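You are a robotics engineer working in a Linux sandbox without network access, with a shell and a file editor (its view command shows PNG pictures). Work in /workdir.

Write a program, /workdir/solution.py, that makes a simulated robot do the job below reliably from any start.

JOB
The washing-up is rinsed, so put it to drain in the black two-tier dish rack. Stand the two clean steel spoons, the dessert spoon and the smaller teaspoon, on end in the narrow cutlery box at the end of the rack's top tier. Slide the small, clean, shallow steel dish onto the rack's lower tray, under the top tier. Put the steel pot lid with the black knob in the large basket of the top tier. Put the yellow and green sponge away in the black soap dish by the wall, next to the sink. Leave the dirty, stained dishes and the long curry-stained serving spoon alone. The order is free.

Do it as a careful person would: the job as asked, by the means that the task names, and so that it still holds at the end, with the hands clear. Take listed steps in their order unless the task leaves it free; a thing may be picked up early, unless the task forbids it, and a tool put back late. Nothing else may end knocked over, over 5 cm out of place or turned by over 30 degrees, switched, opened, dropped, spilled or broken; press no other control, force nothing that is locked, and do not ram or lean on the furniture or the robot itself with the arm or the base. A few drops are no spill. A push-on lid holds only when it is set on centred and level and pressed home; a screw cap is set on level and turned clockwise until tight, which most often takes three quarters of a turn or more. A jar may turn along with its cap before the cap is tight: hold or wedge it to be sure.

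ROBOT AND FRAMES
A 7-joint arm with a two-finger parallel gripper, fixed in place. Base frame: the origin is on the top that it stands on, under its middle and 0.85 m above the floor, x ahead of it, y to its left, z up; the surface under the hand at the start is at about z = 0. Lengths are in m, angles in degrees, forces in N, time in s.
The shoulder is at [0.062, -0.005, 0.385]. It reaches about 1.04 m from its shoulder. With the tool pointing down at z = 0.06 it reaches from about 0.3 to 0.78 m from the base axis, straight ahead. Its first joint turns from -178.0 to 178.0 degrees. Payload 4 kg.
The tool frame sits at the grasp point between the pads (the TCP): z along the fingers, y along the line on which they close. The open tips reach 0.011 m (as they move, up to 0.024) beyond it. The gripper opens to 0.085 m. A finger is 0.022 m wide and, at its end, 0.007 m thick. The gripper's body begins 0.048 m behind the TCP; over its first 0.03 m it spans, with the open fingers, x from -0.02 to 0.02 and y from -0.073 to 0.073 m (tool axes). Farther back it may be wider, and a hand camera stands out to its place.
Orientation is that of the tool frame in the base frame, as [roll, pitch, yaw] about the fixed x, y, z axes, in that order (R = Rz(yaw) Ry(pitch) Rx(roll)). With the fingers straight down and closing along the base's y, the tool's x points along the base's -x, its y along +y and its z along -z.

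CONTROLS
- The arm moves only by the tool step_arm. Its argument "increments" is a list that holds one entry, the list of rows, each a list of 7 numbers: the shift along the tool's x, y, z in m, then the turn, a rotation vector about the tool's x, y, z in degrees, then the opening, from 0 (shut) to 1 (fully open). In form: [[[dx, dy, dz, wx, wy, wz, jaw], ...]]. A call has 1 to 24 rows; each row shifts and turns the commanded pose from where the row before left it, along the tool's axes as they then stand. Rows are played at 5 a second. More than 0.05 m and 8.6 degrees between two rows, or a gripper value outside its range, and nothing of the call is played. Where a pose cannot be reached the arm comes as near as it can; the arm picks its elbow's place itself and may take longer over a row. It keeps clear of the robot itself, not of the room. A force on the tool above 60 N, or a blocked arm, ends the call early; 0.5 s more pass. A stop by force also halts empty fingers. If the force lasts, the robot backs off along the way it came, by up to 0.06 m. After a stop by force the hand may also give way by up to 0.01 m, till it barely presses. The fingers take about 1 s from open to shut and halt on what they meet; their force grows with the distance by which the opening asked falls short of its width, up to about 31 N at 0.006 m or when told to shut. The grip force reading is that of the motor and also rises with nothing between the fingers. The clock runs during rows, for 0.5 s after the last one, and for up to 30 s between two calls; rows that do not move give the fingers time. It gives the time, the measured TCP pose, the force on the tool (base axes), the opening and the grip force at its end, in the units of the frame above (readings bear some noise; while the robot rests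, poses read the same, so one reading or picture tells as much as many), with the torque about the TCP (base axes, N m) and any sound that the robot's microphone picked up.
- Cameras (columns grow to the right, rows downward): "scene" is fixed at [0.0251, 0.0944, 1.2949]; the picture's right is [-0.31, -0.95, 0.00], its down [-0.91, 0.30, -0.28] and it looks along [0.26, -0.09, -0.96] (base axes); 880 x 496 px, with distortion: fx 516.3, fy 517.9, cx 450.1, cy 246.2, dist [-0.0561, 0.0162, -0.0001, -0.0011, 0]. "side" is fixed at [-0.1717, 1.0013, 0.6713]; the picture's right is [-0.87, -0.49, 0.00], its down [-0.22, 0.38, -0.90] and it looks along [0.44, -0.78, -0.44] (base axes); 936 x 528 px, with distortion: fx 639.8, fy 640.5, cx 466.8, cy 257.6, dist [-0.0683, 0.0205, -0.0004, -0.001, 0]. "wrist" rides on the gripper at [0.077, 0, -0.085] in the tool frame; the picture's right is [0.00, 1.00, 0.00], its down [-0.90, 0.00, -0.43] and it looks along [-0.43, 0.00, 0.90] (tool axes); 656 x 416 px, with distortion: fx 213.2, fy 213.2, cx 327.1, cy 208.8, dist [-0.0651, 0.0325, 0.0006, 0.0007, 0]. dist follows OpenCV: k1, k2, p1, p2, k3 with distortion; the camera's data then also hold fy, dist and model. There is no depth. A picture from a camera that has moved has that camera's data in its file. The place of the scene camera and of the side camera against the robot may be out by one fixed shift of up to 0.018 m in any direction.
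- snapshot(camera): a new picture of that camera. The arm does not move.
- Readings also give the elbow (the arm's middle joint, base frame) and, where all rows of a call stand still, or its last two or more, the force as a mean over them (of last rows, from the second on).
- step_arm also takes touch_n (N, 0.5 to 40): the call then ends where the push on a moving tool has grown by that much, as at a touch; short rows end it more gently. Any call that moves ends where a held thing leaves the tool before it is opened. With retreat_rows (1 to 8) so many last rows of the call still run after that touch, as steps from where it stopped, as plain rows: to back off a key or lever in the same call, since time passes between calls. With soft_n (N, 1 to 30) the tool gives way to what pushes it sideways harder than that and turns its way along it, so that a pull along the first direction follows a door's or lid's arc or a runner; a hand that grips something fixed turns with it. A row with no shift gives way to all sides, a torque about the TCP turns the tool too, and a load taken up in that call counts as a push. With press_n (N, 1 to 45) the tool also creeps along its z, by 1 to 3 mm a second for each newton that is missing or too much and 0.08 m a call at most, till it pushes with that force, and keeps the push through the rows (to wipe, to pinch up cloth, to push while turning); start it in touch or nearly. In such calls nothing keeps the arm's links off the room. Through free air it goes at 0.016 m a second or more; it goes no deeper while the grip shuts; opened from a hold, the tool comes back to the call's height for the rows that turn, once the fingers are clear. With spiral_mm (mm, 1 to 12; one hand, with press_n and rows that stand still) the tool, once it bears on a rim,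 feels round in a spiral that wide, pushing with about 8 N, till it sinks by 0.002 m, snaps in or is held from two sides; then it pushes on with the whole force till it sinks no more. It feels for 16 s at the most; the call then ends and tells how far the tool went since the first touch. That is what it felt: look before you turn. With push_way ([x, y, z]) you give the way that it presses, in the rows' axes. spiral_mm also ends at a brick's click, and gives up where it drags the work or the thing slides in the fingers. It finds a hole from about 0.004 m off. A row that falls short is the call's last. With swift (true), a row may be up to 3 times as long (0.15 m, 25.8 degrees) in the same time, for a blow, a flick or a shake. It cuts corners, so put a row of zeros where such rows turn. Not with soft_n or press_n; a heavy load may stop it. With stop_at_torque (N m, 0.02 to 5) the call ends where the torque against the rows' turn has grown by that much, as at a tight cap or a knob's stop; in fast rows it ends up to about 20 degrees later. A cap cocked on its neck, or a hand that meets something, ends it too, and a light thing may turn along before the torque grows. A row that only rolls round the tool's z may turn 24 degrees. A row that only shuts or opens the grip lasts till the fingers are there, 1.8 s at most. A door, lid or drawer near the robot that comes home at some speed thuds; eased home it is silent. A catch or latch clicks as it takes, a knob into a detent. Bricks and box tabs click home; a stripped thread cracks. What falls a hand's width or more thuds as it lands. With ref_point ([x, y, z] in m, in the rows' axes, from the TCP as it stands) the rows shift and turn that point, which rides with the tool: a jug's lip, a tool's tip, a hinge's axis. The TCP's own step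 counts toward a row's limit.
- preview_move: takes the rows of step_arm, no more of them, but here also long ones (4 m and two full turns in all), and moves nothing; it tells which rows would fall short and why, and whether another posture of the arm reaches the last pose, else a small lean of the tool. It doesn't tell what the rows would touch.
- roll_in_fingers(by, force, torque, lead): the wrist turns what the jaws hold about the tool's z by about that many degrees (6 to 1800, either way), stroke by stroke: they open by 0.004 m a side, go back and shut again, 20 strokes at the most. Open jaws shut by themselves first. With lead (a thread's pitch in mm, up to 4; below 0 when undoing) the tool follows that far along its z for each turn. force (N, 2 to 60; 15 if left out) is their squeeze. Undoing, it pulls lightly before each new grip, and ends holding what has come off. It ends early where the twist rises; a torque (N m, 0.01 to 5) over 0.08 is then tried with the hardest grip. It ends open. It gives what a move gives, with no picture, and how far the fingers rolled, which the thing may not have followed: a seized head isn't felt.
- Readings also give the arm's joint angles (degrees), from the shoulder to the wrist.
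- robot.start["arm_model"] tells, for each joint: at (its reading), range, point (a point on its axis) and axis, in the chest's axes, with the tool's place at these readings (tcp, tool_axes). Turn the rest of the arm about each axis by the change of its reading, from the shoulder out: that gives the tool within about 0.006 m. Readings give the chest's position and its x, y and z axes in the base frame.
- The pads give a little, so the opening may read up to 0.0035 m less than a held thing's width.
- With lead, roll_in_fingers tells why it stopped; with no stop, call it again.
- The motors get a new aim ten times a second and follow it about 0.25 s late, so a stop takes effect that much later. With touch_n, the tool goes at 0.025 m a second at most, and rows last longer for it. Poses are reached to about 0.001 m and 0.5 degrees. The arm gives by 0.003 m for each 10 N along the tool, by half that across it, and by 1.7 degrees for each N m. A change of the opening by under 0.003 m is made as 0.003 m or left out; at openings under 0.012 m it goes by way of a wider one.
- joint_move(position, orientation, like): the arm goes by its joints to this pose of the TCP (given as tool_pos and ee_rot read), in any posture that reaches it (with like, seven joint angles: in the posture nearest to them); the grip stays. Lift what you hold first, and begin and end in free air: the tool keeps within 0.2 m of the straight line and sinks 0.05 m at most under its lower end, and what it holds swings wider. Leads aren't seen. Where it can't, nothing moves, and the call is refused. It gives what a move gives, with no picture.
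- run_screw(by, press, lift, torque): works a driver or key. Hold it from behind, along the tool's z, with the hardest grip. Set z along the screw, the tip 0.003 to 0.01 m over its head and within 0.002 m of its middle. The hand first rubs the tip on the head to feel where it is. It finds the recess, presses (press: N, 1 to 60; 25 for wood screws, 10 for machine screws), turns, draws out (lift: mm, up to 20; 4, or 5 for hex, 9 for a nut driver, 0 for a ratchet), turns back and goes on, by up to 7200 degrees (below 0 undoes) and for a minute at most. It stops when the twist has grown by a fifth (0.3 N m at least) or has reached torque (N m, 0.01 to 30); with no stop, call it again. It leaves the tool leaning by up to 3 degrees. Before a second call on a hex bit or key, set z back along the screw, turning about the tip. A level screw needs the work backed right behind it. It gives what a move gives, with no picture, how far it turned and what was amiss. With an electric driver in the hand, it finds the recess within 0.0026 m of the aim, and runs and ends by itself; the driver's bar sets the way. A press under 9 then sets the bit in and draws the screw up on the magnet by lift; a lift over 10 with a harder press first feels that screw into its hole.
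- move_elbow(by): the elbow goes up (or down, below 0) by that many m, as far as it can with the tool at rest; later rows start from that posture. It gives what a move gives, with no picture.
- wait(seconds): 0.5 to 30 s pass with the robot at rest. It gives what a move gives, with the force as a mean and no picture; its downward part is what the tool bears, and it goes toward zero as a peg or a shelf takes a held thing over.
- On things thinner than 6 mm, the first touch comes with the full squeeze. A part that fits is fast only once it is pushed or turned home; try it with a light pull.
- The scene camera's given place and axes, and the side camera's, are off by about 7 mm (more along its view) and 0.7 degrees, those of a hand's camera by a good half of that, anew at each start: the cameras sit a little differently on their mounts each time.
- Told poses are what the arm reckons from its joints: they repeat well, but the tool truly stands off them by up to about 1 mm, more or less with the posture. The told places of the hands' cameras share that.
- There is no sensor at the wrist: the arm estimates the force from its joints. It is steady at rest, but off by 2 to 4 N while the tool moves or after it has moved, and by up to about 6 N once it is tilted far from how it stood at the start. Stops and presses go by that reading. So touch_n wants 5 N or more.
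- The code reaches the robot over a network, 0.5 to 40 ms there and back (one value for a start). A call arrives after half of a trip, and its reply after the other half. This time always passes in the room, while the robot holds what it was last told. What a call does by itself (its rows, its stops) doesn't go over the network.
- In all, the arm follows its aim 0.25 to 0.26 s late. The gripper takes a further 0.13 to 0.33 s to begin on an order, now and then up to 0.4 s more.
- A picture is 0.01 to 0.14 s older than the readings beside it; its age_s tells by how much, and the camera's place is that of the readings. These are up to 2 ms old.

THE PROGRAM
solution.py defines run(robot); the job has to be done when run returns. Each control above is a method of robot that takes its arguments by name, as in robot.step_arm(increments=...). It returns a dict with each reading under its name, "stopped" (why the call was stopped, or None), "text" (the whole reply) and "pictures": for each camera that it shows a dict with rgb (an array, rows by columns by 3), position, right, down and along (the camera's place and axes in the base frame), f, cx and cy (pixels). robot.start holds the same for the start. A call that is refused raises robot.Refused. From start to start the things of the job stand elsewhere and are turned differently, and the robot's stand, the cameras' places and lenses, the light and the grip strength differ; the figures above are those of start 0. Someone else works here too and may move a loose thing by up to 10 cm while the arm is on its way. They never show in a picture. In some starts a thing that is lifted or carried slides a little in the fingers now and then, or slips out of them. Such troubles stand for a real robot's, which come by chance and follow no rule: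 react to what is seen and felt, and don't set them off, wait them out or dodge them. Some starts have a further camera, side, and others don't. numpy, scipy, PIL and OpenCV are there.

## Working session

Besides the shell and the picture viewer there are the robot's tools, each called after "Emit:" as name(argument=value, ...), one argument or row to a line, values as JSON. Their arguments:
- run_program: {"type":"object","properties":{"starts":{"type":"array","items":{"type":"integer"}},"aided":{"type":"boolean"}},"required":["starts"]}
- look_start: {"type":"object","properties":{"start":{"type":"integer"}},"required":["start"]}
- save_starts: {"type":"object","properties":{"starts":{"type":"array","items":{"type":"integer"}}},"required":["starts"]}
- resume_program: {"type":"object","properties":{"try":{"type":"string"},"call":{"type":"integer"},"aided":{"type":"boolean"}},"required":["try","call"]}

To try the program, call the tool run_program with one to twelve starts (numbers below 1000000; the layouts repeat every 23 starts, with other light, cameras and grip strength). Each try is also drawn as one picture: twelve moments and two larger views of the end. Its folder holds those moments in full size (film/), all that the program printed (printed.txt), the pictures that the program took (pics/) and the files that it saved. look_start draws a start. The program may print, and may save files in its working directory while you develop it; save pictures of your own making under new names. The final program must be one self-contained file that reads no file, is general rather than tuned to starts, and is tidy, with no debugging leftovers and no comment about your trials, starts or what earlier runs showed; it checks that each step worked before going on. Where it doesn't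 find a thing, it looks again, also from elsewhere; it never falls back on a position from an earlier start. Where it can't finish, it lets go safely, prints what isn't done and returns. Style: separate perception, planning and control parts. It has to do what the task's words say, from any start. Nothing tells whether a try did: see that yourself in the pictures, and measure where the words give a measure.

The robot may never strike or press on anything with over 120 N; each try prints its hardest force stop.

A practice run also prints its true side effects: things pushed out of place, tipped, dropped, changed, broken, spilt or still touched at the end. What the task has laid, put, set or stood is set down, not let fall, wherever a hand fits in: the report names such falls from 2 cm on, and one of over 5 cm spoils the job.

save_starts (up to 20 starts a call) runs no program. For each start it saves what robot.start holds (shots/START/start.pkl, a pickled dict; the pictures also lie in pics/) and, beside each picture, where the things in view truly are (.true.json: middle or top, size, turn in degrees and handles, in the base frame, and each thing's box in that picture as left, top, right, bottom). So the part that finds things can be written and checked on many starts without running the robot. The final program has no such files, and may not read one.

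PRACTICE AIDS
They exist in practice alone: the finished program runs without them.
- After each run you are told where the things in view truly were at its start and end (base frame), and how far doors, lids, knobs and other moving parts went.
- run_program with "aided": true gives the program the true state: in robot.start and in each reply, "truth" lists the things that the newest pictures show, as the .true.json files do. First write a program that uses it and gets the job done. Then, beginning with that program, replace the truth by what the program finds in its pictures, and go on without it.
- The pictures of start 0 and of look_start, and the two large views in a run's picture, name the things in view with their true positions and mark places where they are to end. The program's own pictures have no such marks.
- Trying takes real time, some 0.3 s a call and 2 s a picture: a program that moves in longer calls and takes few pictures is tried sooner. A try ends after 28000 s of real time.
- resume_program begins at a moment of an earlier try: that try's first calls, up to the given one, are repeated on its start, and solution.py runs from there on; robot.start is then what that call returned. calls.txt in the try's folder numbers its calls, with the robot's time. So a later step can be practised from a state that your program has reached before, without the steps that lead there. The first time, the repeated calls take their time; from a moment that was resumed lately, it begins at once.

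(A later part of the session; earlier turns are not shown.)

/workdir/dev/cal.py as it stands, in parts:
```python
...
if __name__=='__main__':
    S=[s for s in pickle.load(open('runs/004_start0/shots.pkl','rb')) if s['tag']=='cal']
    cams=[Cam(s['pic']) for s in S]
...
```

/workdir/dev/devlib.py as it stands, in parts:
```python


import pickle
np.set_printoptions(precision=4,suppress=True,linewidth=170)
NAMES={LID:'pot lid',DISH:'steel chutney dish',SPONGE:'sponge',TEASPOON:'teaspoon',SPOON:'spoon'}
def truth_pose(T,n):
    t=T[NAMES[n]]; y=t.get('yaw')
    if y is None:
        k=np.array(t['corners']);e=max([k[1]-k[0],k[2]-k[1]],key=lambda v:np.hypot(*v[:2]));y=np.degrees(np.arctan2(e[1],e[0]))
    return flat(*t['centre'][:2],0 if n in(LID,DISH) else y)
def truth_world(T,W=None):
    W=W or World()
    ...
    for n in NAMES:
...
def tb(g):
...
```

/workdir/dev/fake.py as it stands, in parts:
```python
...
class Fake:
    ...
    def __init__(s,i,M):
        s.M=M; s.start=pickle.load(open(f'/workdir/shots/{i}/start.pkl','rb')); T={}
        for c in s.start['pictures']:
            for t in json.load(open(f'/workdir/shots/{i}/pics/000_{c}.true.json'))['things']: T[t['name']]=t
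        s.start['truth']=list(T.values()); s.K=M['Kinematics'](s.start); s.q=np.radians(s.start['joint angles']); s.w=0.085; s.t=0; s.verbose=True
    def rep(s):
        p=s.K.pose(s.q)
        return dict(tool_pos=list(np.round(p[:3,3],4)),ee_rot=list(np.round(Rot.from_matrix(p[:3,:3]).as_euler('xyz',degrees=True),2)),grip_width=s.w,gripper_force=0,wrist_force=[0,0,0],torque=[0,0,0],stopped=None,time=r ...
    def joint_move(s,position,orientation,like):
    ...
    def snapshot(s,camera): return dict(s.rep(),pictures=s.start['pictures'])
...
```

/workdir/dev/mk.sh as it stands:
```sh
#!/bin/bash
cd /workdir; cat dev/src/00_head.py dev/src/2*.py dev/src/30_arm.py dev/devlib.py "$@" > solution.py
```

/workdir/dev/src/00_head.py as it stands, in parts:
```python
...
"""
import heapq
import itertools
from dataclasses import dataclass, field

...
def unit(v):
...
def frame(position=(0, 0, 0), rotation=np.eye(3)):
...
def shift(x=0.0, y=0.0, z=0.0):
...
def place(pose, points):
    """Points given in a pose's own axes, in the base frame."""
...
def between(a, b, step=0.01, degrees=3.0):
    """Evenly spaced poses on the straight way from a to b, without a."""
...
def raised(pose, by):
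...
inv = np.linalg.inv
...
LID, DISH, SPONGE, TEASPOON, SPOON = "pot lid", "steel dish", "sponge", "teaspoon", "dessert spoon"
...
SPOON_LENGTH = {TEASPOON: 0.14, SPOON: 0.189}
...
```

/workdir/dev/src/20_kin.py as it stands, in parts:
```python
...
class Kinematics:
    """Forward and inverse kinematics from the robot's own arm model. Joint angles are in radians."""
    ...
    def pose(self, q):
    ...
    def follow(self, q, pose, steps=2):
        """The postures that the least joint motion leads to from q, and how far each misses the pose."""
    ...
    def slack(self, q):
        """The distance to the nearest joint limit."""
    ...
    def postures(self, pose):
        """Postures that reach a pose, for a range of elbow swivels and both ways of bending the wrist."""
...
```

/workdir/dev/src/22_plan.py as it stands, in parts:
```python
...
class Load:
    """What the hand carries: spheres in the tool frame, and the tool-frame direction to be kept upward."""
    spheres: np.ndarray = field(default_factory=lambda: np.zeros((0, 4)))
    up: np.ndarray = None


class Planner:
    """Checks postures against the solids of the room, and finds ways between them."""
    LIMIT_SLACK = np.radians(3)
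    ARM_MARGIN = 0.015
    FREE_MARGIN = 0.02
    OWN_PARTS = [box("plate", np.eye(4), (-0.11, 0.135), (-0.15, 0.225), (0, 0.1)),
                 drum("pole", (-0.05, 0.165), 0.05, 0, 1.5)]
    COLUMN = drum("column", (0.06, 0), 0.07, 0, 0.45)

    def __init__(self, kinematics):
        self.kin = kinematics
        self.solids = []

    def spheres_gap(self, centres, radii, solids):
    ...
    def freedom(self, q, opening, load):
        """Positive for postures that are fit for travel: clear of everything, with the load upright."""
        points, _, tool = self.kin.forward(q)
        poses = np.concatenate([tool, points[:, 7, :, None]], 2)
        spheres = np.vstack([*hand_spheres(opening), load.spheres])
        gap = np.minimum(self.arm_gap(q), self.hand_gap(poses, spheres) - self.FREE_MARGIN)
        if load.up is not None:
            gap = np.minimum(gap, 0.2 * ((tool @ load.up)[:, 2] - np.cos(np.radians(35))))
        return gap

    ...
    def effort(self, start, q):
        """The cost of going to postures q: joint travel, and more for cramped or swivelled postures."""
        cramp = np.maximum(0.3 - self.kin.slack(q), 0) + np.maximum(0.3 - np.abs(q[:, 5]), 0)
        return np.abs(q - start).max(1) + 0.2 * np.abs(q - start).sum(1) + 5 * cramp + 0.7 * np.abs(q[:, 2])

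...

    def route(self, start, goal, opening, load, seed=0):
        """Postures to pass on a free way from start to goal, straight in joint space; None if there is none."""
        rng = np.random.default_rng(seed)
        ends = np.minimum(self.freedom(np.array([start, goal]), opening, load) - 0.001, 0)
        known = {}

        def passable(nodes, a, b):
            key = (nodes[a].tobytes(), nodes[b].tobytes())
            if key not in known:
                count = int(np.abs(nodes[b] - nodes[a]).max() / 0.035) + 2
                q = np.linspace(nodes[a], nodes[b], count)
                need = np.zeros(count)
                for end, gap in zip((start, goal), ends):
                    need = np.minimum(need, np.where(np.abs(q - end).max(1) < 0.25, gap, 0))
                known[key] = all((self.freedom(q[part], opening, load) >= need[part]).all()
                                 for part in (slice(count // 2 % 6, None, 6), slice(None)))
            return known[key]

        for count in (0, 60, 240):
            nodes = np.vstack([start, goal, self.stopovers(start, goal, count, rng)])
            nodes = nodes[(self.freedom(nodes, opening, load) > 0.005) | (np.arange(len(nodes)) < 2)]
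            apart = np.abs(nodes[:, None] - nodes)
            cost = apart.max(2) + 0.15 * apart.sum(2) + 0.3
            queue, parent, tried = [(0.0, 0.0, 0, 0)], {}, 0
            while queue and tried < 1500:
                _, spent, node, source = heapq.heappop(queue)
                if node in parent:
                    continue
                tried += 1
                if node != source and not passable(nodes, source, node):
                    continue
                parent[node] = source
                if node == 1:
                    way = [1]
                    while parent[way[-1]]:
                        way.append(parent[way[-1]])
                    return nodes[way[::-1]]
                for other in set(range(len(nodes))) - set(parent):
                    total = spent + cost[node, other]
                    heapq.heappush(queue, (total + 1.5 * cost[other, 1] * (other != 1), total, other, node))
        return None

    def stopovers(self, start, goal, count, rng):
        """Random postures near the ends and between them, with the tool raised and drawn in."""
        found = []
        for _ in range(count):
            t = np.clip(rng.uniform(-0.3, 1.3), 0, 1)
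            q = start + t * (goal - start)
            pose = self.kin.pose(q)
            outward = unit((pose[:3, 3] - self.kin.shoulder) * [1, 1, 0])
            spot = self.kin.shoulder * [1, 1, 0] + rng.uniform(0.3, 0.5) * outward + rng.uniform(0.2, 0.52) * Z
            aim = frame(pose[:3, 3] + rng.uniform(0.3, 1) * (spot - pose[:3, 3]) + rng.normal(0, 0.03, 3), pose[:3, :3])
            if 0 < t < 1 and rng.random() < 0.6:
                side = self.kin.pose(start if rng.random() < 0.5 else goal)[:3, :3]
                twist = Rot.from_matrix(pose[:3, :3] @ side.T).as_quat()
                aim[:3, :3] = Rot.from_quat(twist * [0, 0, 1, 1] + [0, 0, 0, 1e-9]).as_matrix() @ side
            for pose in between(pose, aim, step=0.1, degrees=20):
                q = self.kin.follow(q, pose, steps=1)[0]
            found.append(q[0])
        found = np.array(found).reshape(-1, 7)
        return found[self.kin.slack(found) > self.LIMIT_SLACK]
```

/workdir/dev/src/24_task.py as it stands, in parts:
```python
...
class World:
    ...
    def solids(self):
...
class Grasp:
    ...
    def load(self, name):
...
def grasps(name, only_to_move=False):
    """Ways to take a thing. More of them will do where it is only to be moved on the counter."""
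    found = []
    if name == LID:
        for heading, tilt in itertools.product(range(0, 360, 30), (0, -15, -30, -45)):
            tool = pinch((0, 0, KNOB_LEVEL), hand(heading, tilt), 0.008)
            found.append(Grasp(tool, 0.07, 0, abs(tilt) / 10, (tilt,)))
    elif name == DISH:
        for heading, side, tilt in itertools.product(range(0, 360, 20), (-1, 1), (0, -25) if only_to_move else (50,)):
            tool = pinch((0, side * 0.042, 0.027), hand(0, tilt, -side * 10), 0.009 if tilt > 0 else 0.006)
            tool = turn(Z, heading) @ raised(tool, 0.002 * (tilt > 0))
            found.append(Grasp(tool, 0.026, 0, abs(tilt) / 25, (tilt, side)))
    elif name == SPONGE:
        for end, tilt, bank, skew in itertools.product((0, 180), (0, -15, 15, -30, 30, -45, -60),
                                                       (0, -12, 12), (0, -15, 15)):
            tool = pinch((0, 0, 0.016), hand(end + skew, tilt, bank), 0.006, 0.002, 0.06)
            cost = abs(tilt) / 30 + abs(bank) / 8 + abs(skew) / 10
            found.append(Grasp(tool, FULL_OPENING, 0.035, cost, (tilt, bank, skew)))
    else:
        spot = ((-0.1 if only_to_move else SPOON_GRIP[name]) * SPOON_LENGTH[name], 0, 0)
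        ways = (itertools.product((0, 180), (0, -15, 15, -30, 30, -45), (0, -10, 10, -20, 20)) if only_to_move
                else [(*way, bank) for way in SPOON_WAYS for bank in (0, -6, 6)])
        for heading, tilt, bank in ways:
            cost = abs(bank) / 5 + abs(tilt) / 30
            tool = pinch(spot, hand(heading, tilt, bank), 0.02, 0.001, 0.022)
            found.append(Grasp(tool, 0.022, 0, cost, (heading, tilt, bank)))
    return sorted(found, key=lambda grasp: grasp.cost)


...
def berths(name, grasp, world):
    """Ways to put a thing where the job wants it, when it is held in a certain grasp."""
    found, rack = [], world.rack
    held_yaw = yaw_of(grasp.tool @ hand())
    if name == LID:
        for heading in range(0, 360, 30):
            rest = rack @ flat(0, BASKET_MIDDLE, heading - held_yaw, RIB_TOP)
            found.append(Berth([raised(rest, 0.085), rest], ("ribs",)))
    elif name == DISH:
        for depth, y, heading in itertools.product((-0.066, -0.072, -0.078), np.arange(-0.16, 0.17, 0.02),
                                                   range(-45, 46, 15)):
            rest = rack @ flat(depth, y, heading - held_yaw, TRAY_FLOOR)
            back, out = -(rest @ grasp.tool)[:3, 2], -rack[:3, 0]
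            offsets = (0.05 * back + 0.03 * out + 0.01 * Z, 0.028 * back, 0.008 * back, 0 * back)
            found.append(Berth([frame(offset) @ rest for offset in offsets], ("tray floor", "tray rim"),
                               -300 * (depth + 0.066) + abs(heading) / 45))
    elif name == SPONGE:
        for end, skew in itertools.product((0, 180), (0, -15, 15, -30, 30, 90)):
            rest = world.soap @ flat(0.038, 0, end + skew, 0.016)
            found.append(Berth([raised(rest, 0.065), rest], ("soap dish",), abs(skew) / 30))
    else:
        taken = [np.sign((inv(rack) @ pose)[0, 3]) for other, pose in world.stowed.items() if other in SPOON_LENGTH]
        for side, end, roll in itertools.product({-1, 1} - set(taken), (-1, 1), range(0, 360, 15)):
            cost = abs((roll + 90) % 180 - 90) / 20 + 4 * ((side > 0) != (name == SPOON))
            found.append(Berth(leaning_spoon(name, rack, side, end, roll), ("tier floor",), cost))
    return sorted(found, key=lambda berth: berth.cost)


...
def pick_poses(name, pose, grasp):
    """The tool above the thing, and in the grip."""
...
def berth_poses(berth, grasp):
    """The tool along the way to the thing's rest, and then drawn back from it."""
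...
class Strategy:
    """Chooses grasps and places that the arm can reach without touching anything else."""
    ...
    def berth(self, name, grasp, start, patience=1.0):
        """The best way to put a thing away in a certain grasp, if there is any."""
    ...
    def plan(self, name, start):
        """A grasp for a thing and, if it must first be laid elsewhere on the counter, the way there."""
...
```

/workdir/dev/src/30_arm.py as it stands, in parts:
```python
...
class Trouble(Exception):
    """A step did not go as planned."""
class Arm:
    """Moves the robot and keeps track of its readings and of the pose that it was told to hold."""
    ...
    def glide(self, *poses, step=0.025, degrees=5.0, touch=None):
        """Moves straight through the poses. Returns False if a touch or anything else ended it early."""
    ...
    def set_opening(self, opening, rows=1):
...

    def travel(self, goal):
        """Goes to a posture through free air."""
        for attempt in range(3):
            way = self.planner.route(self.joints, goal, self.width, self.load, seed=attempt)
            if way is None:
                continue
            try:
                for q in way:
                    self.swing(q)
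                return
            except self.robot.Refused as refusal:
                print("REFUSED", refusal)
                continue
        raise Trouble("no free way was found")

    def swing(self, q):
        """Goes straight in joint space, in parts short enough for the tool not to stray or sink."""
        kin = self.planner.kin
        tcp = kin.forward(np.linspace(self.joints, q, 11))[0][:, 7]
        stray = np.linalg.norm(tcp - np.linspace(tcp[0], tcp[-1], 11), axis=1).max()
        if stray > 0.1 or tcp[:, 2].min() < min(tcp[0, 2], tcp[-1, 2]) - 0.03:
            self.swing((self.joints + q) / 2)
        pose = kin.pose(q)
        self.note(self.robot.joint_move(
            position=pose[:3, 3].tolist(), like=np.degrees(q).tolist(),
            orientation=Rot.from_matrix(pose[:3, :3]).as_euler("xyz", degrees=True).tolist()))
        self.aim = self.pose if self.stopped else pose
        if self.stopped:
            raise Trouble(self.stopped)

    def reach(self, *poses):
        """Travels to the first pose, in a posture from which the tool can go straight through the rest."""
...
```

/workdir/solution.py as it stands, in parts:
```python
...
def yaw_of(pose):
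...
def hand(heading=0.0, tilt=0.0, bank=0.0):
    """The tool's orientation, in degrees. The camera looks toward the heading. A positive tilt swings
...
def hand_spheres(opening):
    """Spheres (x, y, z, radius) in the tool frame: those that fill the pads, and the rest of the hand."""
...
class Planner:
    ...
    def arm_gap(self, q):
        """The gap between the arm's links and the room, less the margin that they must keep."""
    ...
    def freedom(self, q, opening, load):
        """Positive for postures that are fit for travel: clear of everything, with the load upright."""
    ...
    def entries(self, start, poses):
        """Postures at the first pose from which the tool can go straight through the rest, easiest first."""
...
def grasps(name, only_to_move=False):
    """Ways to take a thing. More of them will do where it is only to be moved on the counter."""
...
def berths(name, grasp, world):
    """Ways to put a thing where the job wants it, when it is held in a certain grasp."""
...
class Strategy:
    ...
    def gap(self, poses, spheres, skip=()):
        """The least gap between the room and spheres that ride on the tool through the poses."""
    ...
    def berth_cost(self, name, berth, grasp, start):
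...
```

```bash
cd /workdir; python3 - <<'E'
s=open('dev/src/24_task.py').read()
s=s.replace("4 * ((side > 0) != (name == SPOON))","4 * ((side > 0) != (name == TEASPOON))")
s=s.replace("cost = abs(bank) / 5 + abs(tilt) / 30\n","cost = abs(bank) / 5 + abs(abs(tilt) - 25 * (not only_to_move)) / 20\n")
open('dev/src/24_task.py','w').write(s)
E
cat > dev/a1.py <<'E'
GRIP_WIDTH = {LID: (0.015, 0.045), DISH: (0.0005, 0.015), SPONGE: (0.02, 0.06), TEASPOON: (0.0012, 0.015), SPOON: (0.002, 0.015)}
class Dev:
    def __init__(s,robot):
        s.r=robot; s.K=Kinematics(robot.start); s.P=Planner(s.K); s.a=Arm(robot,s.P); s.shots=[]; s.T={}
        s.upd(robot.start); s.W=truth_world(s.T); s.P.solids=s.W.solids(); s.S=Strategy(s.P,s.W)
    def upd(s,o):
        for t in o.get('truth') or []: s.T[t['name']]=dict(t,at=o['time'])
    def sync(s): truth_world(s.T,s.W); s.P.solids=s.W.solids()
    def shot(s,cam='wrist',tag=''):
        o=s.r.snapshot(camera=cam); s.upd(o)
        s.shots.append(dict(pic=o['pictures'][cam],tag=tag,cam=cam,pose=s.a.pose.copy(),truth=o.get('truth'),w=s.a.width)); return o
    def say(s,tag,n=None):
        o=s.a.reply; s.upd(o); x=''
        if n:
            t=s.T[NAMES[n]]; x=f"| {t['centre']} inhand {np.round(place(inv(s.a.pose),t['centre'])*1000).astype(int)} yaw {t.get('yaw')} tilt {t.get('tilt')}"+('' if t['at']>=o['time'] else ' OLD')
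        print(f"{tag:9s} t{o['time']:.0f}",o['tool_pos'],'F',o['wrist_force'],'w',o['grip_width'],o['gripper_force'],(o['stopped'] or '')[:40],o.get('sound',''),x)
    def dump(s): pickle.dump(s.shots,open('shots.pkl','wb'))
    def pick(s,n):
        a=s.a
        for k in range(3):
            s.sync(); g,st=s.S.plan(n,a.joints); pose=s.W.things[n]
            print(n,'grasp',tb(g),'stage' if st else '')
            hover,grip=pick_poses(n,pose,g)
            a.reach(hover,grip); s.shot('wrist','hover '+n); s.sync()
            if np.abs(s.W.things[n]-pose)[:3,3].max()<0.003: break
            print('MOVED',pose[:2,3],s.W.things[n][:2,3])
        a.opening=g.opening
        if n in SPOON_LENGTH:
            a.glide(raised(grip,0.008),touch=6); a.glide(raised(grip,-0.006),step=0.002,touch=5); s.say('touch')
            print('   touch dz',(a.pose[2,3]-grip[2,3]).round(4)); a.glide(raised(a.pose,0.0008))
        else: a.glide(grip,touch=6)
        s.say('at',n); a.set_opening(g.closed,2); s.say('shut',n)
        del s.W.things[n]; s.P.solids=s.W.solids(); a.load=g.load(n)
        a.glide(hover,step=0.015); s.shot('wrist','held '+n); s.say('lifted',n)
        return g,st
    def put(s,n,g,b):
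        a=s.a; poses=berth_poses(b,g); rest=poses[-2]
        r=inv(s.W.rack)@b.way[-1]; print('   berth',r[:3,3],'tool z',rest[:3,2].round(2))
        a.reach(*poses); s.say('above',n)
        ok=a.glide(*poses[1:-2],raised(rest,0.006),touch=6); s.say('near',n)
        if ok: a.glide(raised(rest,-0.01),step=0.002,touch=5); s.say('touch',n)
        print('   dz',(a.pose[2,3]-rest[2,3]).round(4)); a.glide(raised(a.pose,0.001))
        s.shot('wrist','down '+n)
        a.set_opening(g.opening,3); a.load=Load(); s.say('open',n)
        a.glide(a.aim@shift(z=-0.045),step=0.01); s.say('back',n)
        if n==DISH: a.glide(poses[0],step=0.01)
        s.shot('wrist','after '+n); s.say('after',n)
    def do(s,n):
        for k in range(3):
            g,st=s.pick(n)
            s.put(n,g,st or (b:=s.S.berth(n,g,s.a.joints)))
            if st is None:
                s.W.stowed[n]=b.way[-1]; s.P.solids=s.W.solids(); return
def run(robot):
    d=Dev(robot)
    try:
        for n in (LID,DISH,SPONGE,TEASPOON,SPOON): d.do(n)
    finally: d.dump()
E
dev/mk.sh dev/a1.py; python3 dev/fake.py 1 | grep -v '^[a-z]* *t[0-9]'
```

```text
pot lid grasp (0, 0, 0) 
   jm [0.33 0.2  0.37] [ 12.   8. -26. 107.   3.  66. 140.] travel 18
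   jm [0.42 0.2  0.27] [ 18.  25. -15. 104.   7.  52. 145.] travel 17
   jm [0.48 0.23 0.13] [ 29.  44.  -0.  99.   0.  37. 151.] travel 20
   berth [ 0.    -0.048  0.217] tool z [ 0.  0. -1.]
   jm [0.36 0.2  0.29] [ 34.  15.  -0. 113.   0.  52. 146.] travel 29
   jm [0.36 0.16 0.36] [ 26.   8.  -1. 106.   0.  66. 140.] travel 13
   jm [ 0.54 -0.24  0.36] [-26.  33.   0.  69.  -0.  77. 146.] travel 52
   dz -0.01
steel dish grasp (140, 50, 10) 
   jm [0.54 0.02 0.39] [-11.   6. -22. 115.  31.  29. 171.] travel 41
   jm [0.55 0.35 0.27] [ 19.  32. -11. 112.  70. -13. 161.] travel 41
   jm [0.14 0.44 0.1 ] [ 48.  58.   0. 109. 110. -54. 152.] travel 41
   berth [-0.066 -0.14   0.033] tool z [ 0.7  -0.33 -0.63]Traceback (most recent call last):
  File "/workdir/dev/fake.py", line 28, in <module>
    t=time.time(); r=Fake(int(i),M); M['run'](r); print('start',i,'cpu',round(time.time()-t,1),'sim',round(r.t))
                                     ~~~~~~~~^^^
  File "solution.py", line 866, in run
    for n in (LID,DISH,SPONGE,TEASPOON,SPOON): d.do(n)
                                               ~~~~^^^
  File "solution.py", line 860, in do
    s.put(n,g,st or (b:=s.S.berth(n,g,s.a.joints)))
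    ~~~~~^^^^^^^^^^^^^^^^^^^^^^^^^^^^^^^^^^^^^^^^^^
  File "solution.py", line 848, in put
    a.reach(*poses); s.say('above',n)
    ~~~~~~~^^^^^^^^
  File "solution.py", line 789, in reach
    self.travel(postures[0])
    ~~~~~~~~~~~^^^^^^^^^^^^^
  File "solution.py", line 767, in travel
    raise Trouble("no free way was found")
Trouble: no free way was found
```

```bash
cd /workdir; python3 - <<'E'
s=open('dev/src/22_plan.py').read()
s=s.replace('''    """What the hand carries: spheres in the tool frame, and the tool-frame direction to be kept upward."""
    spheres: np.ndarray = field(default_factory=lambda: np.zeros((0, 4)))
    up: np.ndarray = None
''','''    """What the hand carries: spheres in the tool frame, and a tool-frame direction that is to stay
    within some degrees of upward."""
    spheres: np.ndarray = field(default_factory=lambda: np.zeros((0, 4)))
    up: np.ndarray = None
    lean: float = 35.0
''').replace("np.cos(np.radians(35))","np.cos(np.radians(load.lean))")
open('dev/src/22_plan.py','w').write(s)
s=open('dev/src/30_arm.py').read()
a=s.index('    def travel(self, goal):'); b=s.index('    def swing(self, q):')
s=s[:a]+'''    def travel(self, goals):
        """Goes through free air to one of some postures, with the load as near upright as can be."""
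        for seed, lean in enumerate((35, 60, 180, 180)):
            for goal in goals:
                way = self.planner.route(self.joints, goal, self.width, replace(self.load, lean=lean), seed)
                if way is None:
                    continue
                try:
                    for q in way:
                        self.swing(q)
                    return
                except self.robot.Refused as refusal:
                    print("REFUSED", refusal)
                    continue
        raise Trouble("no free way was found")

'''+s[b:]
s=s.replace('''        self.travel(postures[0])''','''        other_wrist = postures[np.abs(postures - postures[0]).max(1) > 2]
        self.travel([postures[0], *other_wrist[:1]])''')
open('dev/src/30_arm.py','w').write(s)
s=open('dev/src/00_head.py').read()
s=s.replace("from dataclasses import dataclass, field","from dataclasses import dataclass, field, replace")
open('dev/src/00_head.py','w').write(s)
E
dev/mk.sh dev/a1.py; python3 dev/fake.py 1 | grep -v '^[a-z]* *t[0-9]' | tail -n +12;  python3 dev/fake.py 0 3 4 5 6 7 8 9 10 11| grep  'start\|!!'
```

```text
   jm [0.55 0.35 0.27] [ 19.  32. -11. 112.  70. -13. 161.] travel 41
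   jm [0.14 0.44 0.1 ] [ 48.  58.   0. 109. 110. -54. 152.] travel 41
   berth [-0.066 -0.14   0.033] tool z [ 0.7  -0.33 -0.63]
start 0 cpu 10.3 sim 185Traceback (most recent call last):
  File "/workdir/dev/fake.py", line 28, in <module>
    t=time.time(); r=Fake(int(i),M); M['run'](r); print('start',i,'cpu',round(time.time()-t,1),'sim',round(r.t))
                                     ~~~~~~~~^^^
  File "solution.py", line 870, in run
    for n in (LID,DISH,SPONGE,TEASPOON,SPOON): d.do(n)
                                               ~~~~^^^
  File "solution.py", line 864, in do
    s.put(n,g,st or (b:=s.S.berth(n,g,s.a.joints)))
    ~~~~~^^^^^^^^^^^^^^^^^^^^^^^^^^^^^^^^^^^^^^^^^^
  File "solution.py", line 852, in put
    a.reach(*poses); s.say('above',n)
    ~~~~~~~^^^^^^^^
  File "solution.py", line 793, in reach
    self.travel([postures[0], *other_wrist[:1]])
    ~~~~~~~~~~~^^^^^^^^^^^^^^^^^^^^^^^^^^^^^^^^^
  File "solution.py", line 770, in travel
    raise Trouble("no free way was found")
Trouble: no free way was found
Traceback (most recent call last):
  File "/workdir/dev/fake.py", line 28, in <module>
    t=time.time(); r=Fake(int(i),M); M['run'](r); print('start',i,'cpu',round(time.time()-t,1),'sim',round(r.t))
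                                     ~~~~~~~~^^^
  File "solution.py", line 870, in run
    for n in (LID,DISH,SPONGE,TEASPOON,SPOON): d.do(n)
                                               ~~~~^^^
  File "solution.py", line 864, in do
    s.put(n,g,st or (b:=s.S.berth(n,g,s.a.joints)))
    ~~~~~^^^^^^^^^^^^^^^^^^^^^^^^^^^^^^^^^^^^^^^^^^
  File "solution.py", line 852, in put
    a.reach(*poses); s.say('above',n)
    ~~~~~~~^^^^^^^^
  File "solution.py", line 793, in reach
    self.travel([postures[0], *other_wrist[:1]])
    ~~~~~~~~~~~^^^^^^^^^^^^^^^^^^^^^^^^^^^^^^^^^
  File "solution.py", line 770, in travel
    raise Trouble("no free way was found")
Trouble: no free way was found
```

```bash
cd /workdir; cat > dev/t3.py <<'E'
import sys,time; sys.path.insert(0,'dev')
M={}; exec(open('solution.py').read(),M); globals().update(M)
from fake import Fake
for i in (1,2,3,4):
  r=Fake(i,M); T={t['name']:t for t in r.start['truth']}; W=truth_world(T); W.things={}; P=Planner(r.K); S=Strategy(P,W); P.solids=W.solids()
  print(i,W.rack[:2,3],W.right)
  for g in [g for g in grasps(DISH) if abs(tb(g)[0])<1]:
    for b in berths(DISH,g,W):
        c=S.berth_cost(DISH,b,g,r.q)
        if c is None or b.cost>3.5: continue
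        poses=berth_poses(b,g); q=P.entries(r.q,poses)[0]; rr=inv(W.rack)@b.way[-1]
        print(tb(g),rr[:2,3],round(yaw_of(rr@g.tool@hand())),'cost',round(b.cost,1),round(c,2),len(q),'free',P.freedom(q[:1],0.002,g.load(DISH)).round(3),'gap',S.gap(poses[:-1],hand_spheres(g.opening)[1]).round(4),np.degrees(q[0]).round())
E
python3 dev/t3.py | awk '{print}' | head -90
```

```text
1 [ 0.543 -0.188] -0.44500000000000006
(0, 50, 10) [-0.066 -0.14 ] -45 cost 1.0 2.04 13 free [0.008] gap 0.0047 [ -67.   58.    0.  139. -145.   65.   -0.]
(0, 50, 10) [-0.072 -0.14 ] -45 cost 2.8 1.76 13 free [0.007] gap 0.0096 [ -68.   59.    0.  139. -144.   65.    0.]
(0, 50, -10) [-0.066 -0.06 ] 45 cost 1.0 1.68 10 free [0.008] gap 0.0047 [-64.  56.  12. 124. -85.  60.  14.]
(0, 50, -10) [-0.066 -0.04 ] 45 cost 1.0 1.66 11 free [0.008] gap 0.0047 [-63.  57.  12. 128. -88.  60.  18.]
(0, 50, -10) [-0.066 -0.02 ] 45 cost 1.0 1.66 14 free [0.008] gap 0.0047 [-70.  56.   0. 131. -90.  50.  22.]
(0, 50, -10) [-0.066 -0.   ] 45 cost 1.0 1.71 14 free [0.008] gap 0.0047 [-69.  57.   0. 134. -95.  51.  27.]
(0, 50, -10) [-0.066  0.02 ] 45 cost 1.0 1.76 14 free [0.008] gap 0.0047 [ -68.   58.    0.  137. -100.   52.   32.]
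(0, 50, -10) [-0.066  0.04 ] 45 cost 1.0 1.83 14 free [0.008] gap 0.0047 [ -66.   59.    0.  141. -104.   53.   38.]
(0, 50, -10) [-0.072 -0.06 ] 45 cost 2.8 1.38 11 free [0.008] gap 0.0096 [-65.  56.  12. 125. -85.  60.  15.]
(0, 50, -10) [-0.072 -0.04 ] 45 cost 2.8 1.37 11 free [0.008] gap 0.0096 [-64.  57.  12. 128. -88.  60.  19.]
(0, 50, -10) [-0.072 -0.02 ] 45 cost 2.8 1.42 12 free [0.008] gap 0.0096 [-63.  57.  12. 131. -91.  60.  23.]
(0, 50, -10) [-0.072 -0.   ] 45 cost 2.8 1.42 14 free [0.008] gap 0.0096 [-70.  57.   0. 134. -94.  51.  28.]
(0, 50, -10) [-0.072  0.02 ] 45 cost 2.8 1.47 14 free [0.008] gap 0.0096 [-69.  58.   0. 138. -99.  52.  33.]
(0, 50, -10) [-0.072  0.04 ] 45 cost 2.8 1.59 9 free [0.005] gap 0.0096 [ -67.   59.    0.  141. -104.   53.   38.]
2 [ 0.578 -0.138] -0.395
(0, 50, -10) [-0.066 -0.06 ] 45 cost 1.0 1.89 10 free [0.004] gap 0.0047 [ -55.   57.   12.  130.   83.  -61. -160.]
(0, 50, -10) [-0.066 -0.04 ] 45 cost 1.0 1.95 10 free [0.007] gap 0.0047 [ -53.   57.   12.  133.   80.  -62. -157.]
(0, 50, -10) [-0.066 -0.02 ] 45 cost 1.0 2.01 10 free [0.008] gap 0.0047 [ -51.   58.   11.  136.   76.  -63. -153.]
(0, 50, -10) [-0.066 -0.   ] 45 cost 1.0 2.07 11 free [0.008] gap 0.0047 [ -49.   59.   11.  139.   72.  -64. -149.]
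(0, 50, -10) [-0.072 -0.06 ] 45 cost 2.8 1.69 8 free [0.008] gap 0.0096 [-48.  59.  23. 131. -97.  71.  19.]
(0, 50, -10) [-0.072 -0.04 ] 45 cost 2.8 1.67 10 free [0.003] gap 0.0096 [ -54.   57.   12.  134.   80.  -62. -156.]
(0, 50, -10) [-0.072 -0.02 ] 45 cost 2.8 1.73 11 free [0.005] gap 0.0096 [ -52.   58.   11.  137.   77.  -63. -152.]
(0, 50, -10) [-0.072 -0.   ] 45 cost 2.8 1.79 11 free [0.008] gap 0.0096 [ -50.   59.   11.  140.   73.  -64. -148.]
3 [ 0.596 -0.138] -0.395
(0, 50, 10) [-0.066 -0.14 ] -45 cost 1.0 2.55 2 free [0.008] gap 0.0047 [-42.  60.  11. 142.  25. -74. 167.]
(0, 50, -10) [-0.066 -0.06 ] 45 cost 1.0 1.75 9 free [0.008] gap 0.0047 [-52.  57.  12. 129. -98.  61.  17.]
(0, 50, -10) [-0.066 -0.04 ] 45 cost 1.0 1.8 9 free [0.008] gap 0.0047 [ -50.   57.   12.  132. -102.   62.   21.]
(0, 50, -10) [-0.066 -0.02 ] 45 cost 1.0 1.84 10 free [0.008] gap 0.0047 [ -48.   57.   12.  135. -106.   63.   24.]
(0, 50, -10) [-0.066 -0.   ] 45 cost 1.0 1.9 10 free [0.008] gap 0.0047 [ -46.   58.   11.  138. -109.   64.   27.]
(0, 50, -10) [-0.066  0.02 ] 45 cost 1.0 1.93 12 free [0.003] gap 0.0047 [ -52.   59.    0.  140. -116.   57.   35.]
(0, 50, -10) [-0.072 -0.06 ] 45 cost 2.8 1.46 9 free [0.008] gap 0.0096 [-53.  57.  12. 129. -98.  61.  18.]
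(0, 50, -10) [-0.072 -0.04 ] 45 cost 2.8 1.51 9 free [0.008] gap 0.0096 [ -51.   57.   12.  132. -101.   62.   22.]
(0, 50, -10) [-0.072 -0.02 ] 45 cost 2.8 1.55 10 free [0.008] gap 0.0096 [ -49.   58.   11.  135. -105.   63.   25.]
(0, 50, -10) [-0.072 -0.   ] 45 cost 2.8 1.61 10 free [0.008] gap 0.0096 [ -47.   58.   11.  138. -109.   64.   28.]
(0, 50, -10) [-0.072  0.02 ] 45 cost 2.8 1.72 8 free [0.008] gap 0.0096 [ -45.   59.   11.  141. -113.   66.   32.]
4 [ 0.586 -0.138] -0.395
(0, 50, -10) [-0.066 -0.06 ] 45 cost 1.0 1.69 9 free [0.008] gap 0.0047 [-54.  57.  12. 130. -97.  61.  19.]
(0, 50, -10) [-0.066 -0.04 ] 45 cost 1.0 1.74 10 free [0.008] gap 0.0047 [ -52.   57.   12.  133. -101.   62.   22.]
(0, 50, -10) [-0.066 -0.02 ] 45 cost 1.0 1.8 10 free [0.008] gap 0.0047 [ -50.   58.   11.  136. -105.   63.   26.]
(0, 50, -10) [-0.066 -0.   ] 45 cost 1.0 1.85 10 free [0.008] gap 0.0047 [ -48.   59.   11.  139. -109.   64.   29.]
(0, 50, -10) [-0.066  0.02 ] 45 cost 1.0 2.03 5 free [0.008] gap 0.0047 [ -45.   60.   11.  142. -112.   66.   32.]
(0, 50, -10) [-0.072 -0.06 ] 45 cost 2.8 1.4 10 free [0.005] gap 0.0096 [-55.  57.  12. 130. -97.  61.  19.]
(0, 50, -10) [-0.072 -0.04 ] 45 cost 2.8 1.46 10 free [0.008] gap 0.0096 [ -53.   57.   12.  133. -101.   62.   23.]
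(0, 50, -10) [-0.072 -0.02 ] 45 cost 2.8 1.52 10 free [0.008] gap 0.0096 [ -51.   58.   11.  136. -104.   63.   27.]
(0, 50, -10) [-0.072 -0.   ] 45 cost 2.8 1.58 10 free [0.008] gap 0.0096 [ -49.   59.   11.  139. -108.   64.   30.]
```

```bash
cd /workdir; python3 - <<'E'
s=open('dev/src/22_plan.py').read()
a=s.index('    def stopovers(self')
s=s[:a]+'''    def stopovers(self, start, goal, count, rng):
        """Random postures above the ends and between them, with the tool raised and drawn in."""
        found = []
        for _ in range(count):
            t = np.clip(rng.uniform(-0.5, 1.5), 0, 1)
            q = start + t * (goal - start)
            pose = self.kin.pose(q)
            outward = unit((pose[:3, 3] - self.kin.shoulder) * [1, 1, 0])
            spot = self.kin.shoulder * [1, 1, 0] + rng.uniform(0.28, 0.5) * outward + rng.uniform(0.2, 0.52) * Z
            part = rng.uniform(0.2, 1)
            aim = frame(pose[:3, 3] + part * (spot - pose[:3, 3] + rng.normal(0, 0.04, 3)), pose[:3, :3])
            if 0 < t < 1 and rng.random() < 0.6:
                side = self.kin.pose(start if rng.random() < 0.5 else goal)[:3, :3]
                twist = Rot.from_matrix(pose[:3, :3] @ side.T).as_quat()
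                aim[:3, :3] = Rot.from_quat(twist * [0, 0, 1, 1] + [0, 0, 0, 1e-9]).as_matrix() @ side
            elif rng.random() < 0.6:
                downward = part * rng.random() * np.cross(pose[:3, 2], -Z) + part * rng.normal(0, 0.4) * Z
                aim[:3, :3] = Rot.from_rotvec(downward).as_matrix() @ pose[:3, :3]
            for pose in between(pose, aim, step=0.07, degrees=15):
                q = self.kin.follow(q, pose, steps=1)[0]
            found.append(q[0])
        found = np.array(found).reshape(-1, 7)
        return found[self.kin.slack(found) > self.LIMIT_SLACK]
'''
open('dev/src/22_plan.py','w').write(s)
E
dev/mk.sh dev/a1.py; for i in 1 2 3 4 5 6 7 8; do python3 dev/fake.py $i 2>&1| grep  'start\|!!\|^Trouble'; done
```

```text
start 1 cpu 9.9 sim 174
start 2 cpu 19.5 sim 225
start 3 cpu 5.1 sim 168
    t=time.time(); r=Fake(int(i),M); M['run'](r); print('start',i,'cpu',round(time.time()-t,1),'sim',round(r.t))
Trouble: no free way was found
start 5 cpu 13.1 sim 181
start 6 cpu 18.8 sim 173
start 7 cpu 19.2 sim 167
start 8 cpu 15.3 sim 162
```

```bash
cd /workdir; python3 dev/fake.py 4 2>&1| grep -v '^[a-z]* *t[0-9]' | head -20;  python3 dev/fake.py 5 2>&1| grep -v '^[a-z]* *t[0-9]'
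```

```text
pot lid grasp (-30, 0, 0) 
   jm [0.41 0.36 0.29] [ 44.  32.  -2.  86.   0.  62. 118.] travel 23
   jm [0.65 0.24 0.13] [ 22.  60.  -0.  60.   0.  60. 128.] travel 28
   berth [ 0.    -0.048  0.217] tool z [ 0.  0. -1.]
Traceback (most recent call last):
  File "/workdir/dev/fake.py", line 28, in <module>
    t=time.time(); r=Fake(int(i),M); M['run'](r); print('start',i,'cpu',round(time.time()-t,1),'sim',round(r.t))
                                     ~~~~~~~~^^^
  File "solution.py", line 874, in run
    for n in (LID,DISH,SPONGE,TEASPOON,SPOON): d.do(n)
                                               ~~~~^^^
  File "solution.py", line 868, in do
    s.put(n,g,st or (b:=s.S.berth(n,g,s.a.joints)))
    ~~~~~^^^^^^^^^^^^^^^^^^^^^^^^^^^^^^^^^^^^^^^^^^
  File "solution.py", line 856, in put
    a.reach(*poses); s.say('above',n)
    ~~~~~~~^^^^^^^^
  File "solution.py", line 797, in reach
    self.travel([postures[0], *other_wrist[:1]])
    ~~~~~~~~~~~^^^^^^^^^^^^^^^^^^^^^^^^^^^^^^^^^
pot lid grasp (-30, 0, 0) 
   jm [0.45 0.2  0.4 ] [ 26.  19.  -1.  84.   0.  77. 123.] travel 19
   jm [0.58 0.25 0.13] [ 26.  53.  -0.  76.   0.  51. 124.] travel 35
   berth [ 0.    -0.048  0.217] tool z [ 0.  0. -1.]
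   jm [0.48 0.25 0.29] [ 28.  31.  -4.  87.   2.  62. 130.] travel 22
   jm [0.3  0.17 0.26] [ 40.  11.   5. 126.  -1.  44.  98.] travel 38
   jm [0.37 0.2  0.36] [ 31.  11.  -1. 104.   0.  65. 117.] travel 22
   jm [ 0.59 -0.19  0.36] [-19.  37.   0.  62.  -0.  81. 109.] travel 51
   dz -0.01
steel dish grasp (-20, 50, -10) 
   jm [0.58 0.07 0.37] [16. 38. -0. 63. 16. 89. 97.] travel 36
   jm [0.49 0.33 0.2 ] [51. 54. -2. 69. 28. 76. 73.] travel 35
   jm [0.31 0.55 0.1 ] [87. 77.  0. 48. 45. 85. 61.] travel 36
   berth [-0.066 -0.06   0.033] tool z [ 0.7   0.33 -0.63]
   jm [0.33 0.21 0.29] [41. 34.  4. 90. -1. 86. 47.] travel 46
   jm [ 0.34 -0.09  0.34] [-35.  17.  23. 117. -38.  80. -19.] travel 77
   jm [ 0.32 -0.18  0.24] [-38.  22.  26. 124. -41.  56. -32.] travel 24
   jm [ 0.34 -0.17  0.22] [-62.  35.  21. 139. -73.  64.   7.] travel 39
   jm [ 0.41 -0.18  0.14] [-47.  45.  15. 132. -92.  52.   8.] travel 19
   jm [ 0.43 -0.18  0.11] [-53.  57.  12. 129. -98.  61.  18.] travel 11
   dz -0.01
sponge grasp (180, 0, 0) 
   jm [ 0.36 -0.11  0.23] [-54.  32.  17. 140. -71.  60.   4.] travel 27
   jm [ 0.37 -0.01  0.36] [-25.  21.  22. 114. -44.  87. -19.] travel 29
   jm [0.45 0.18 0.39] [  8.  31.   8.  81. -33.  94.  12.] travel 33
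   jm [0.45 0.59 0.09] [57. 76. -0. 29.  0. 74. 26.] travel 52
   berth [-0.508 -0.145  0.016] tool z [ 0.  0. -1.]
   jm [0.72 0.1  0.38] [47. 40. 33. 83. 42. 42. 22.] travel 54
   jm [ 0.42 -0.25  0.34] [ 38.   4.  66. 136.  83.  10.  17.] travel 54
   jm [ 0.31 -0.2   0.32] [  6.  42. 106. 123. 128. -94. -13.] travel 104
   jm [ 0.18 -0.27  0.15] [-24.  40.  60. 135. 120. -40. -16.] travel 54
   jm [ 0.08 -0.28  0.1 ] [-41.  56.  66. 139.  99. -50. -11.] travel 20
   dz -0.01
teaspoon grasp (0, 30, 0) 
   jm [ 0.38 -0.09  0.4 ] [ 89.  36. 119. 120. 165. -55. -35.] travel 132
   jm [0.59 0.03 0.37] [ 51.  15.  51. 124.  99.  -3.  31.] travel 68
   jm [0.37 0.04 0.37] [ 14.  -6. -17. 128.  32.  49.  96.] travel 68
   jm [0.51 0.22 0.29] [ 31.  23. -15. 115.  64.  36.  79.] travel 32
   jm [0.46 0.45 0.1 ] [ 47.  52. -13. 103.  96.  23.  62.] travel 32
   touch dz -0.006
   berth [0.1116 0.2116 0.2465] tool z [ 0.55  0.55 -0.63]
   jm [0.46 0.26 0.15] [ -3.  51. -50. 104.  49.  41.  71.] travel 51
   jm [0.37 0.19 0.4 ] [-54.  51. -89. 106.   1.  59.  80.] travel 51
   jm [0.48 0.09 0.43] [-80.  38. -91. 114.  -6.  36.  65.] travel 25
   jm [0.68 0.05 0.42] [-51.  41. -63.  90.  -4.  33.  55.] travel 28
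   dz -0.01
dessert spoon grasp (0, 10, -6) 
   jm [0.57 0.15 0.38] [-48.  30. -59. 113. -39.  20.  30.] travel 39
   jm [0.62 0.25 0.37] [-23.  35. -59. 109. -87. -15.  16.] travel 48
   jm [0.41 0.31 0.25] [   1.   40.  -60.  106. -134.  -50.    1.] travel 48
   jm [0.42 0.22 0.1 ] [  -2.   50.  -41.  122. -102.  -24.  -11.] travel 33
   touch dz -0.006
   berth [-0.1012  0.2012  0.2737] tool z [ 0.77 -0.63  0.1 ]
   jm [0.38 0.06 0.17] [  32.   45.  -24.  128. -112.  -63.   -3.] travel 42
   jm [0.36 0.05 0.43] [  62.   41.  -11.  134. -119. -105.    3.] travel 42
   jm [0.48 0.08 0.43] [ 56.  40.   0. 131. -95. -97.  11.] travel 24
   dz -0.01
start 5 cpu 13.5 sim 181
```

```bash
cd /workdir; python3 - <<'E'
s=open('dev/src/22_plan.py').read()
a=s.index('    def route(self')
s=s[:a]+'''    def route(self, start, goal, opening, load, seed=0):
        """Postures to pass on a free way from start to goal, straight in joint space; None if there is none."""
        rng = np.random.default_rng(seed)
        ends = np.array([start, goal])
        gap_at_ends = self.freedom(ends, opening, load) - 0.002

        def advance(a, b):
            """Whether the way from a to b is free, and the farthest posture on it that is well clear."""
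            q = np.linspace(a, b, int(np.abs(b - a).max() / 0.035) + 2)
            from_ends = np.abs(q[:, None] - ends).max(2)
            need = np.minimum((gap_at_ends + 0.05 * np.maximum(from_ends - 0.1, 0)).min(1), 0)
            for first in range(0, len(q), 16):
                bad = np.flatnonzero(self.freedom(q[first:first + 16], opening, load) < need[first:first + 16])
                if len(bad):
                    return False, q[max(first + bad[0] - 3, 0)]
            return True, b

        def grow():
            """Grows a tree from each end toward random stopovers until the trees meet."""
            trees = [[[start]], [[goal]]]
            for count in range(250):
                target = self.stopover(start, goal, rng)
                for turn_of_tree in (0, 1):
                    tree = trees[(count + turn_of_tree) % 2]
                    branch = min(tree, key=lambda way: np.linalg.norm((way[-1] - target) * self.WEIGHTS))
                    arrived, target = advance(branch[-1], target)
                    if np.abs(target - branch[-1]).max() > 0.02 or arrived:
                        tree.append(branch + [target])
                    elif not turn_of_tree:
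                        break
                    if arrived and turn_of_tree:
                        return trees[0][-1] + trees[1][-1][-2::-1]
            return None

        def shorten(way):
            for _ in range(25):
                i = rng.integers(1, len(way) - 1)
                middle = way[i] + rng.uniform(0.2, 0.7) * ((way[i - 1] + way[i + 1]) / 2 - way[i])
                if len(way) > 3 and advance(way[i - 1], way[i + 1])[0]:
                    del way[i]
                elif advance(way[i - 1], middle)[0] and advance(way[i + 1], middle)[0]:
                    way[i] = middle
            return way

        if advance(start, goal)[0]:
            return [goal]
        first = grow()
        if first is None:
            return None
        ways = [shorten(way) for way in (first, grow(), grow()) if way]
        return min(ways, key=lambda way: np.abs(np.diff(way, axis=0) * self.WEIGHTS).sum() + 0.3 * len(way))[1:]

    def stopover(self, start, goal, rng):
        """A random posture above one of the ends or between them, with the tool raised and drawn in."""
        t = np.clip(rng.uniform(-0.5, 1.5), 0, 1)
        q = start + t * (goal - start)
        pose = self.kin.pose(q)
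        outward = unit((pose[:3, 3] - self.kin.shoulder) * [1, 1, 0])
        spot = self.kin.shoulder * [1, 1, 0] + rng.uniform(0.28, 0.55) * outward + rng.uniform(0.2, 0.52) * Z
        part = rng.uniform(0.2, 1)
        aim = frame(pose[:3, 3] + part * (spot - pose[:3, 3] + rng.normal(0, 0.04, 3)), pose[:3, :3])
        if 0 < t < 1 and rng.random() < 0.6:
            side = self.kin.pose(start if rng.random() < 0.5 else goal)[:3, :3]
            twist = Rot.from_matrix(pose[:3, :3] @ side.T).as_quat()
            aim[:3, :3] = Rot.from_quat(twist * [0, 0, 1, 1] + [0, 0, 0, 1e-9]).as_matrix() @ side
        elif rng.random() < 0.6:
            downward = part * rng.random() * np.cross(pose[:3, 2], -Z) + part * rng.normal(0, 0.4) * Z
            aim[:3, :3] = Rot.from_rotvec(downward).as_matrix() @ pose[:3, :3]
        for pose in between(pose, aim, step=0.07, degrees=15):
            q = self.kin.follow(q, pose, steps=1)[0]
        return np.clip(q[0], self.kin.limits[:, 0] + self.LIMIT_SLACK, self.kin.limits[:, 1] - self.LIMIT_SLACK)
'''
s=s.replace("    FREE_MARGIN = 0.02\n","    FREE_MARGIN = 0.03\n    WEIGHTS = np.array([1, 1, 0.8, 0.8, 0.5, 0.5, 0.3])\n")
s=s.replace("return np.abs(q - start).max(1) + 0.2 * np.abs(q - start).sum(1) + 5 * cramp + 0.7 * np.abs(q[:, 2])","return 0.5 * np.abs(q - start) @ self.WEIGHTS + 5 * cramp + 1.5 * np.abs(q[:, 2])")
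open('dev/src/22_plan.py','w').write(s)
s=open('dev/src/24_task.py').read()
s=s.replace("raised(rest, 0.085), rest]","raised(rest, 0.1), rest]")
open('dev/src/24_task.py','w').write(s)
s=open('dev/src/00_head.py').read()
s=s.replace("import heapq\n","")
open('dev/src/00_head.py','w').write(s)
E
dev/mk.sh dev/a1.py; seq 0 22 | xargs -P2 -I{} sh -c 'OMP_NUM_THREADS=1 python3 dev/fake.py {} > /tmp/f{}.txt 2>&1; echo {} $(grep -c jm /tmp/f{}.txt) $(grep "^start\|!!\|^Trouble\|Error" /tmp/f{}.txt)'
```

```text
1 9 Trouble: no free way was found
0 42 start 0 cpu 27.4 sim 204
2 39 start 2 cpu 24.0 sim 242
3 8 Trouble: no free way was found
4 2 Trouble: no free way was found
5 2 Trouble: no free way was found
6 2 Trouble: no free way was found
7 1 Trouble: no free way was found
8 8 Trouble: no free way was found
9 9 Trouble: no free way was found
11 7 Trouble: no free way was found
10 41 start 10 cpu 22.1 sim 200
12 36 start 12 cpu 18.2 sim 210
13 39 start 13 cpu 19.1 sim 216
15 2 Trouble: no free way was found
14 39 start 14 cpu 18.5 sim 203
16 2 Trouble: no free way was found
18 8 Trouble: no free way was found
17 34 start 17 cpu 21.0 sim 193
20 7 Trouble: no free way was found
19 8 Trouble: no free way was found
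22 2 Trouble: no free way was found
21 32 start 21 cpu 23.1 sim 165
```

```bash
cd /workdir; cat > dev/t3.py <<'E'
import sys,time; sys.path.insert(0,'dev')
M={}; exec(open('solution.py').read(),M); globals().update(M)
from fake import Fake
for i in (4,5,7):
  r=Fake(i,M); T={t['name']:t for t in r.start['truth']}; W=truth_world(T); P=Planner(r.K); S=Strategy(P,W); P.solids=W.solids()
  g,_=S.plan(LID,r.q); q=P.entries(r.q,pick_poses(LID,W.things[LID],g))[0][0]; del W.things[LID]; P.solids=W.solids()
  b=S.berth(LID,g,q); q2=P.entries(q,berth_poses(b,g))[0][0]; L=g.load(LID)
  print(i,np.degrees(q).round(),np.degrees(q2).round(),P.freedom(np.array([q,q2]),0.035,L),P.arm_gap(np.array([q,q2])))
  print(P.freedom(np.linspace(q,q2,20),0.035,L))
  rng=np.random.default_rng(0); st=np.array([P.stopover(q,q2,rng) for k in range(100)]); print((P.freedom(st,0.035,L)>0).mean())
E
python3 dev/t3.py
```

```text
4 [ 22.  60.  -0.  60.   0.  60. 128.] [-20.  36.   0.  62.  -0.  82. 140.] [0.0025 0.0196] [0.065 0.065]
[ 0.0025 -0.0212 -0.0452 -0.0461 -0.0499 -0.0533 -0.0485 -0.053  -0.0514 -0.0556 -0.0487 -0.0433 -0.0422 -0.0409 -0.0445 -0.0347 -0.0223 -0.0101  0.0036  0.0196]
0.32
5 [ 26.  53.  -0.  76.   0.  51. 124.] [-19.  37.   0.  60.  -0.  83. 109.] [0.0085 0.0194] [0.065 0.065]
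[ 0.0085 -0.0129 -0.0346 -0.0474 -0.0444 -0.054  -0.0531 -0.044  -0.0515 -0.05   -0.0488 -0.0471 -0.0414 -0.0414 -0.043  -0.0388 -0.0256 -0.012   0.0031  0.0194]
0.32
7 [ 29.  63.  -0.  54.   0.  63. 121.] [-20.  35.   0.  63.  -0.  82. 110.] [0.035  0.0194] [0.065 0.065]
[ 0.035   0.0242  0.0151 -0.0104 -0.0384 -0.0474 -0.0506 -0.0512 -0.048  -0.051  -0.0435 -0.0463 -0.0414 -0.0421 -0.0427 -0.033  -0.021  -0.0091  0.0035  0.0194]
0.44
```

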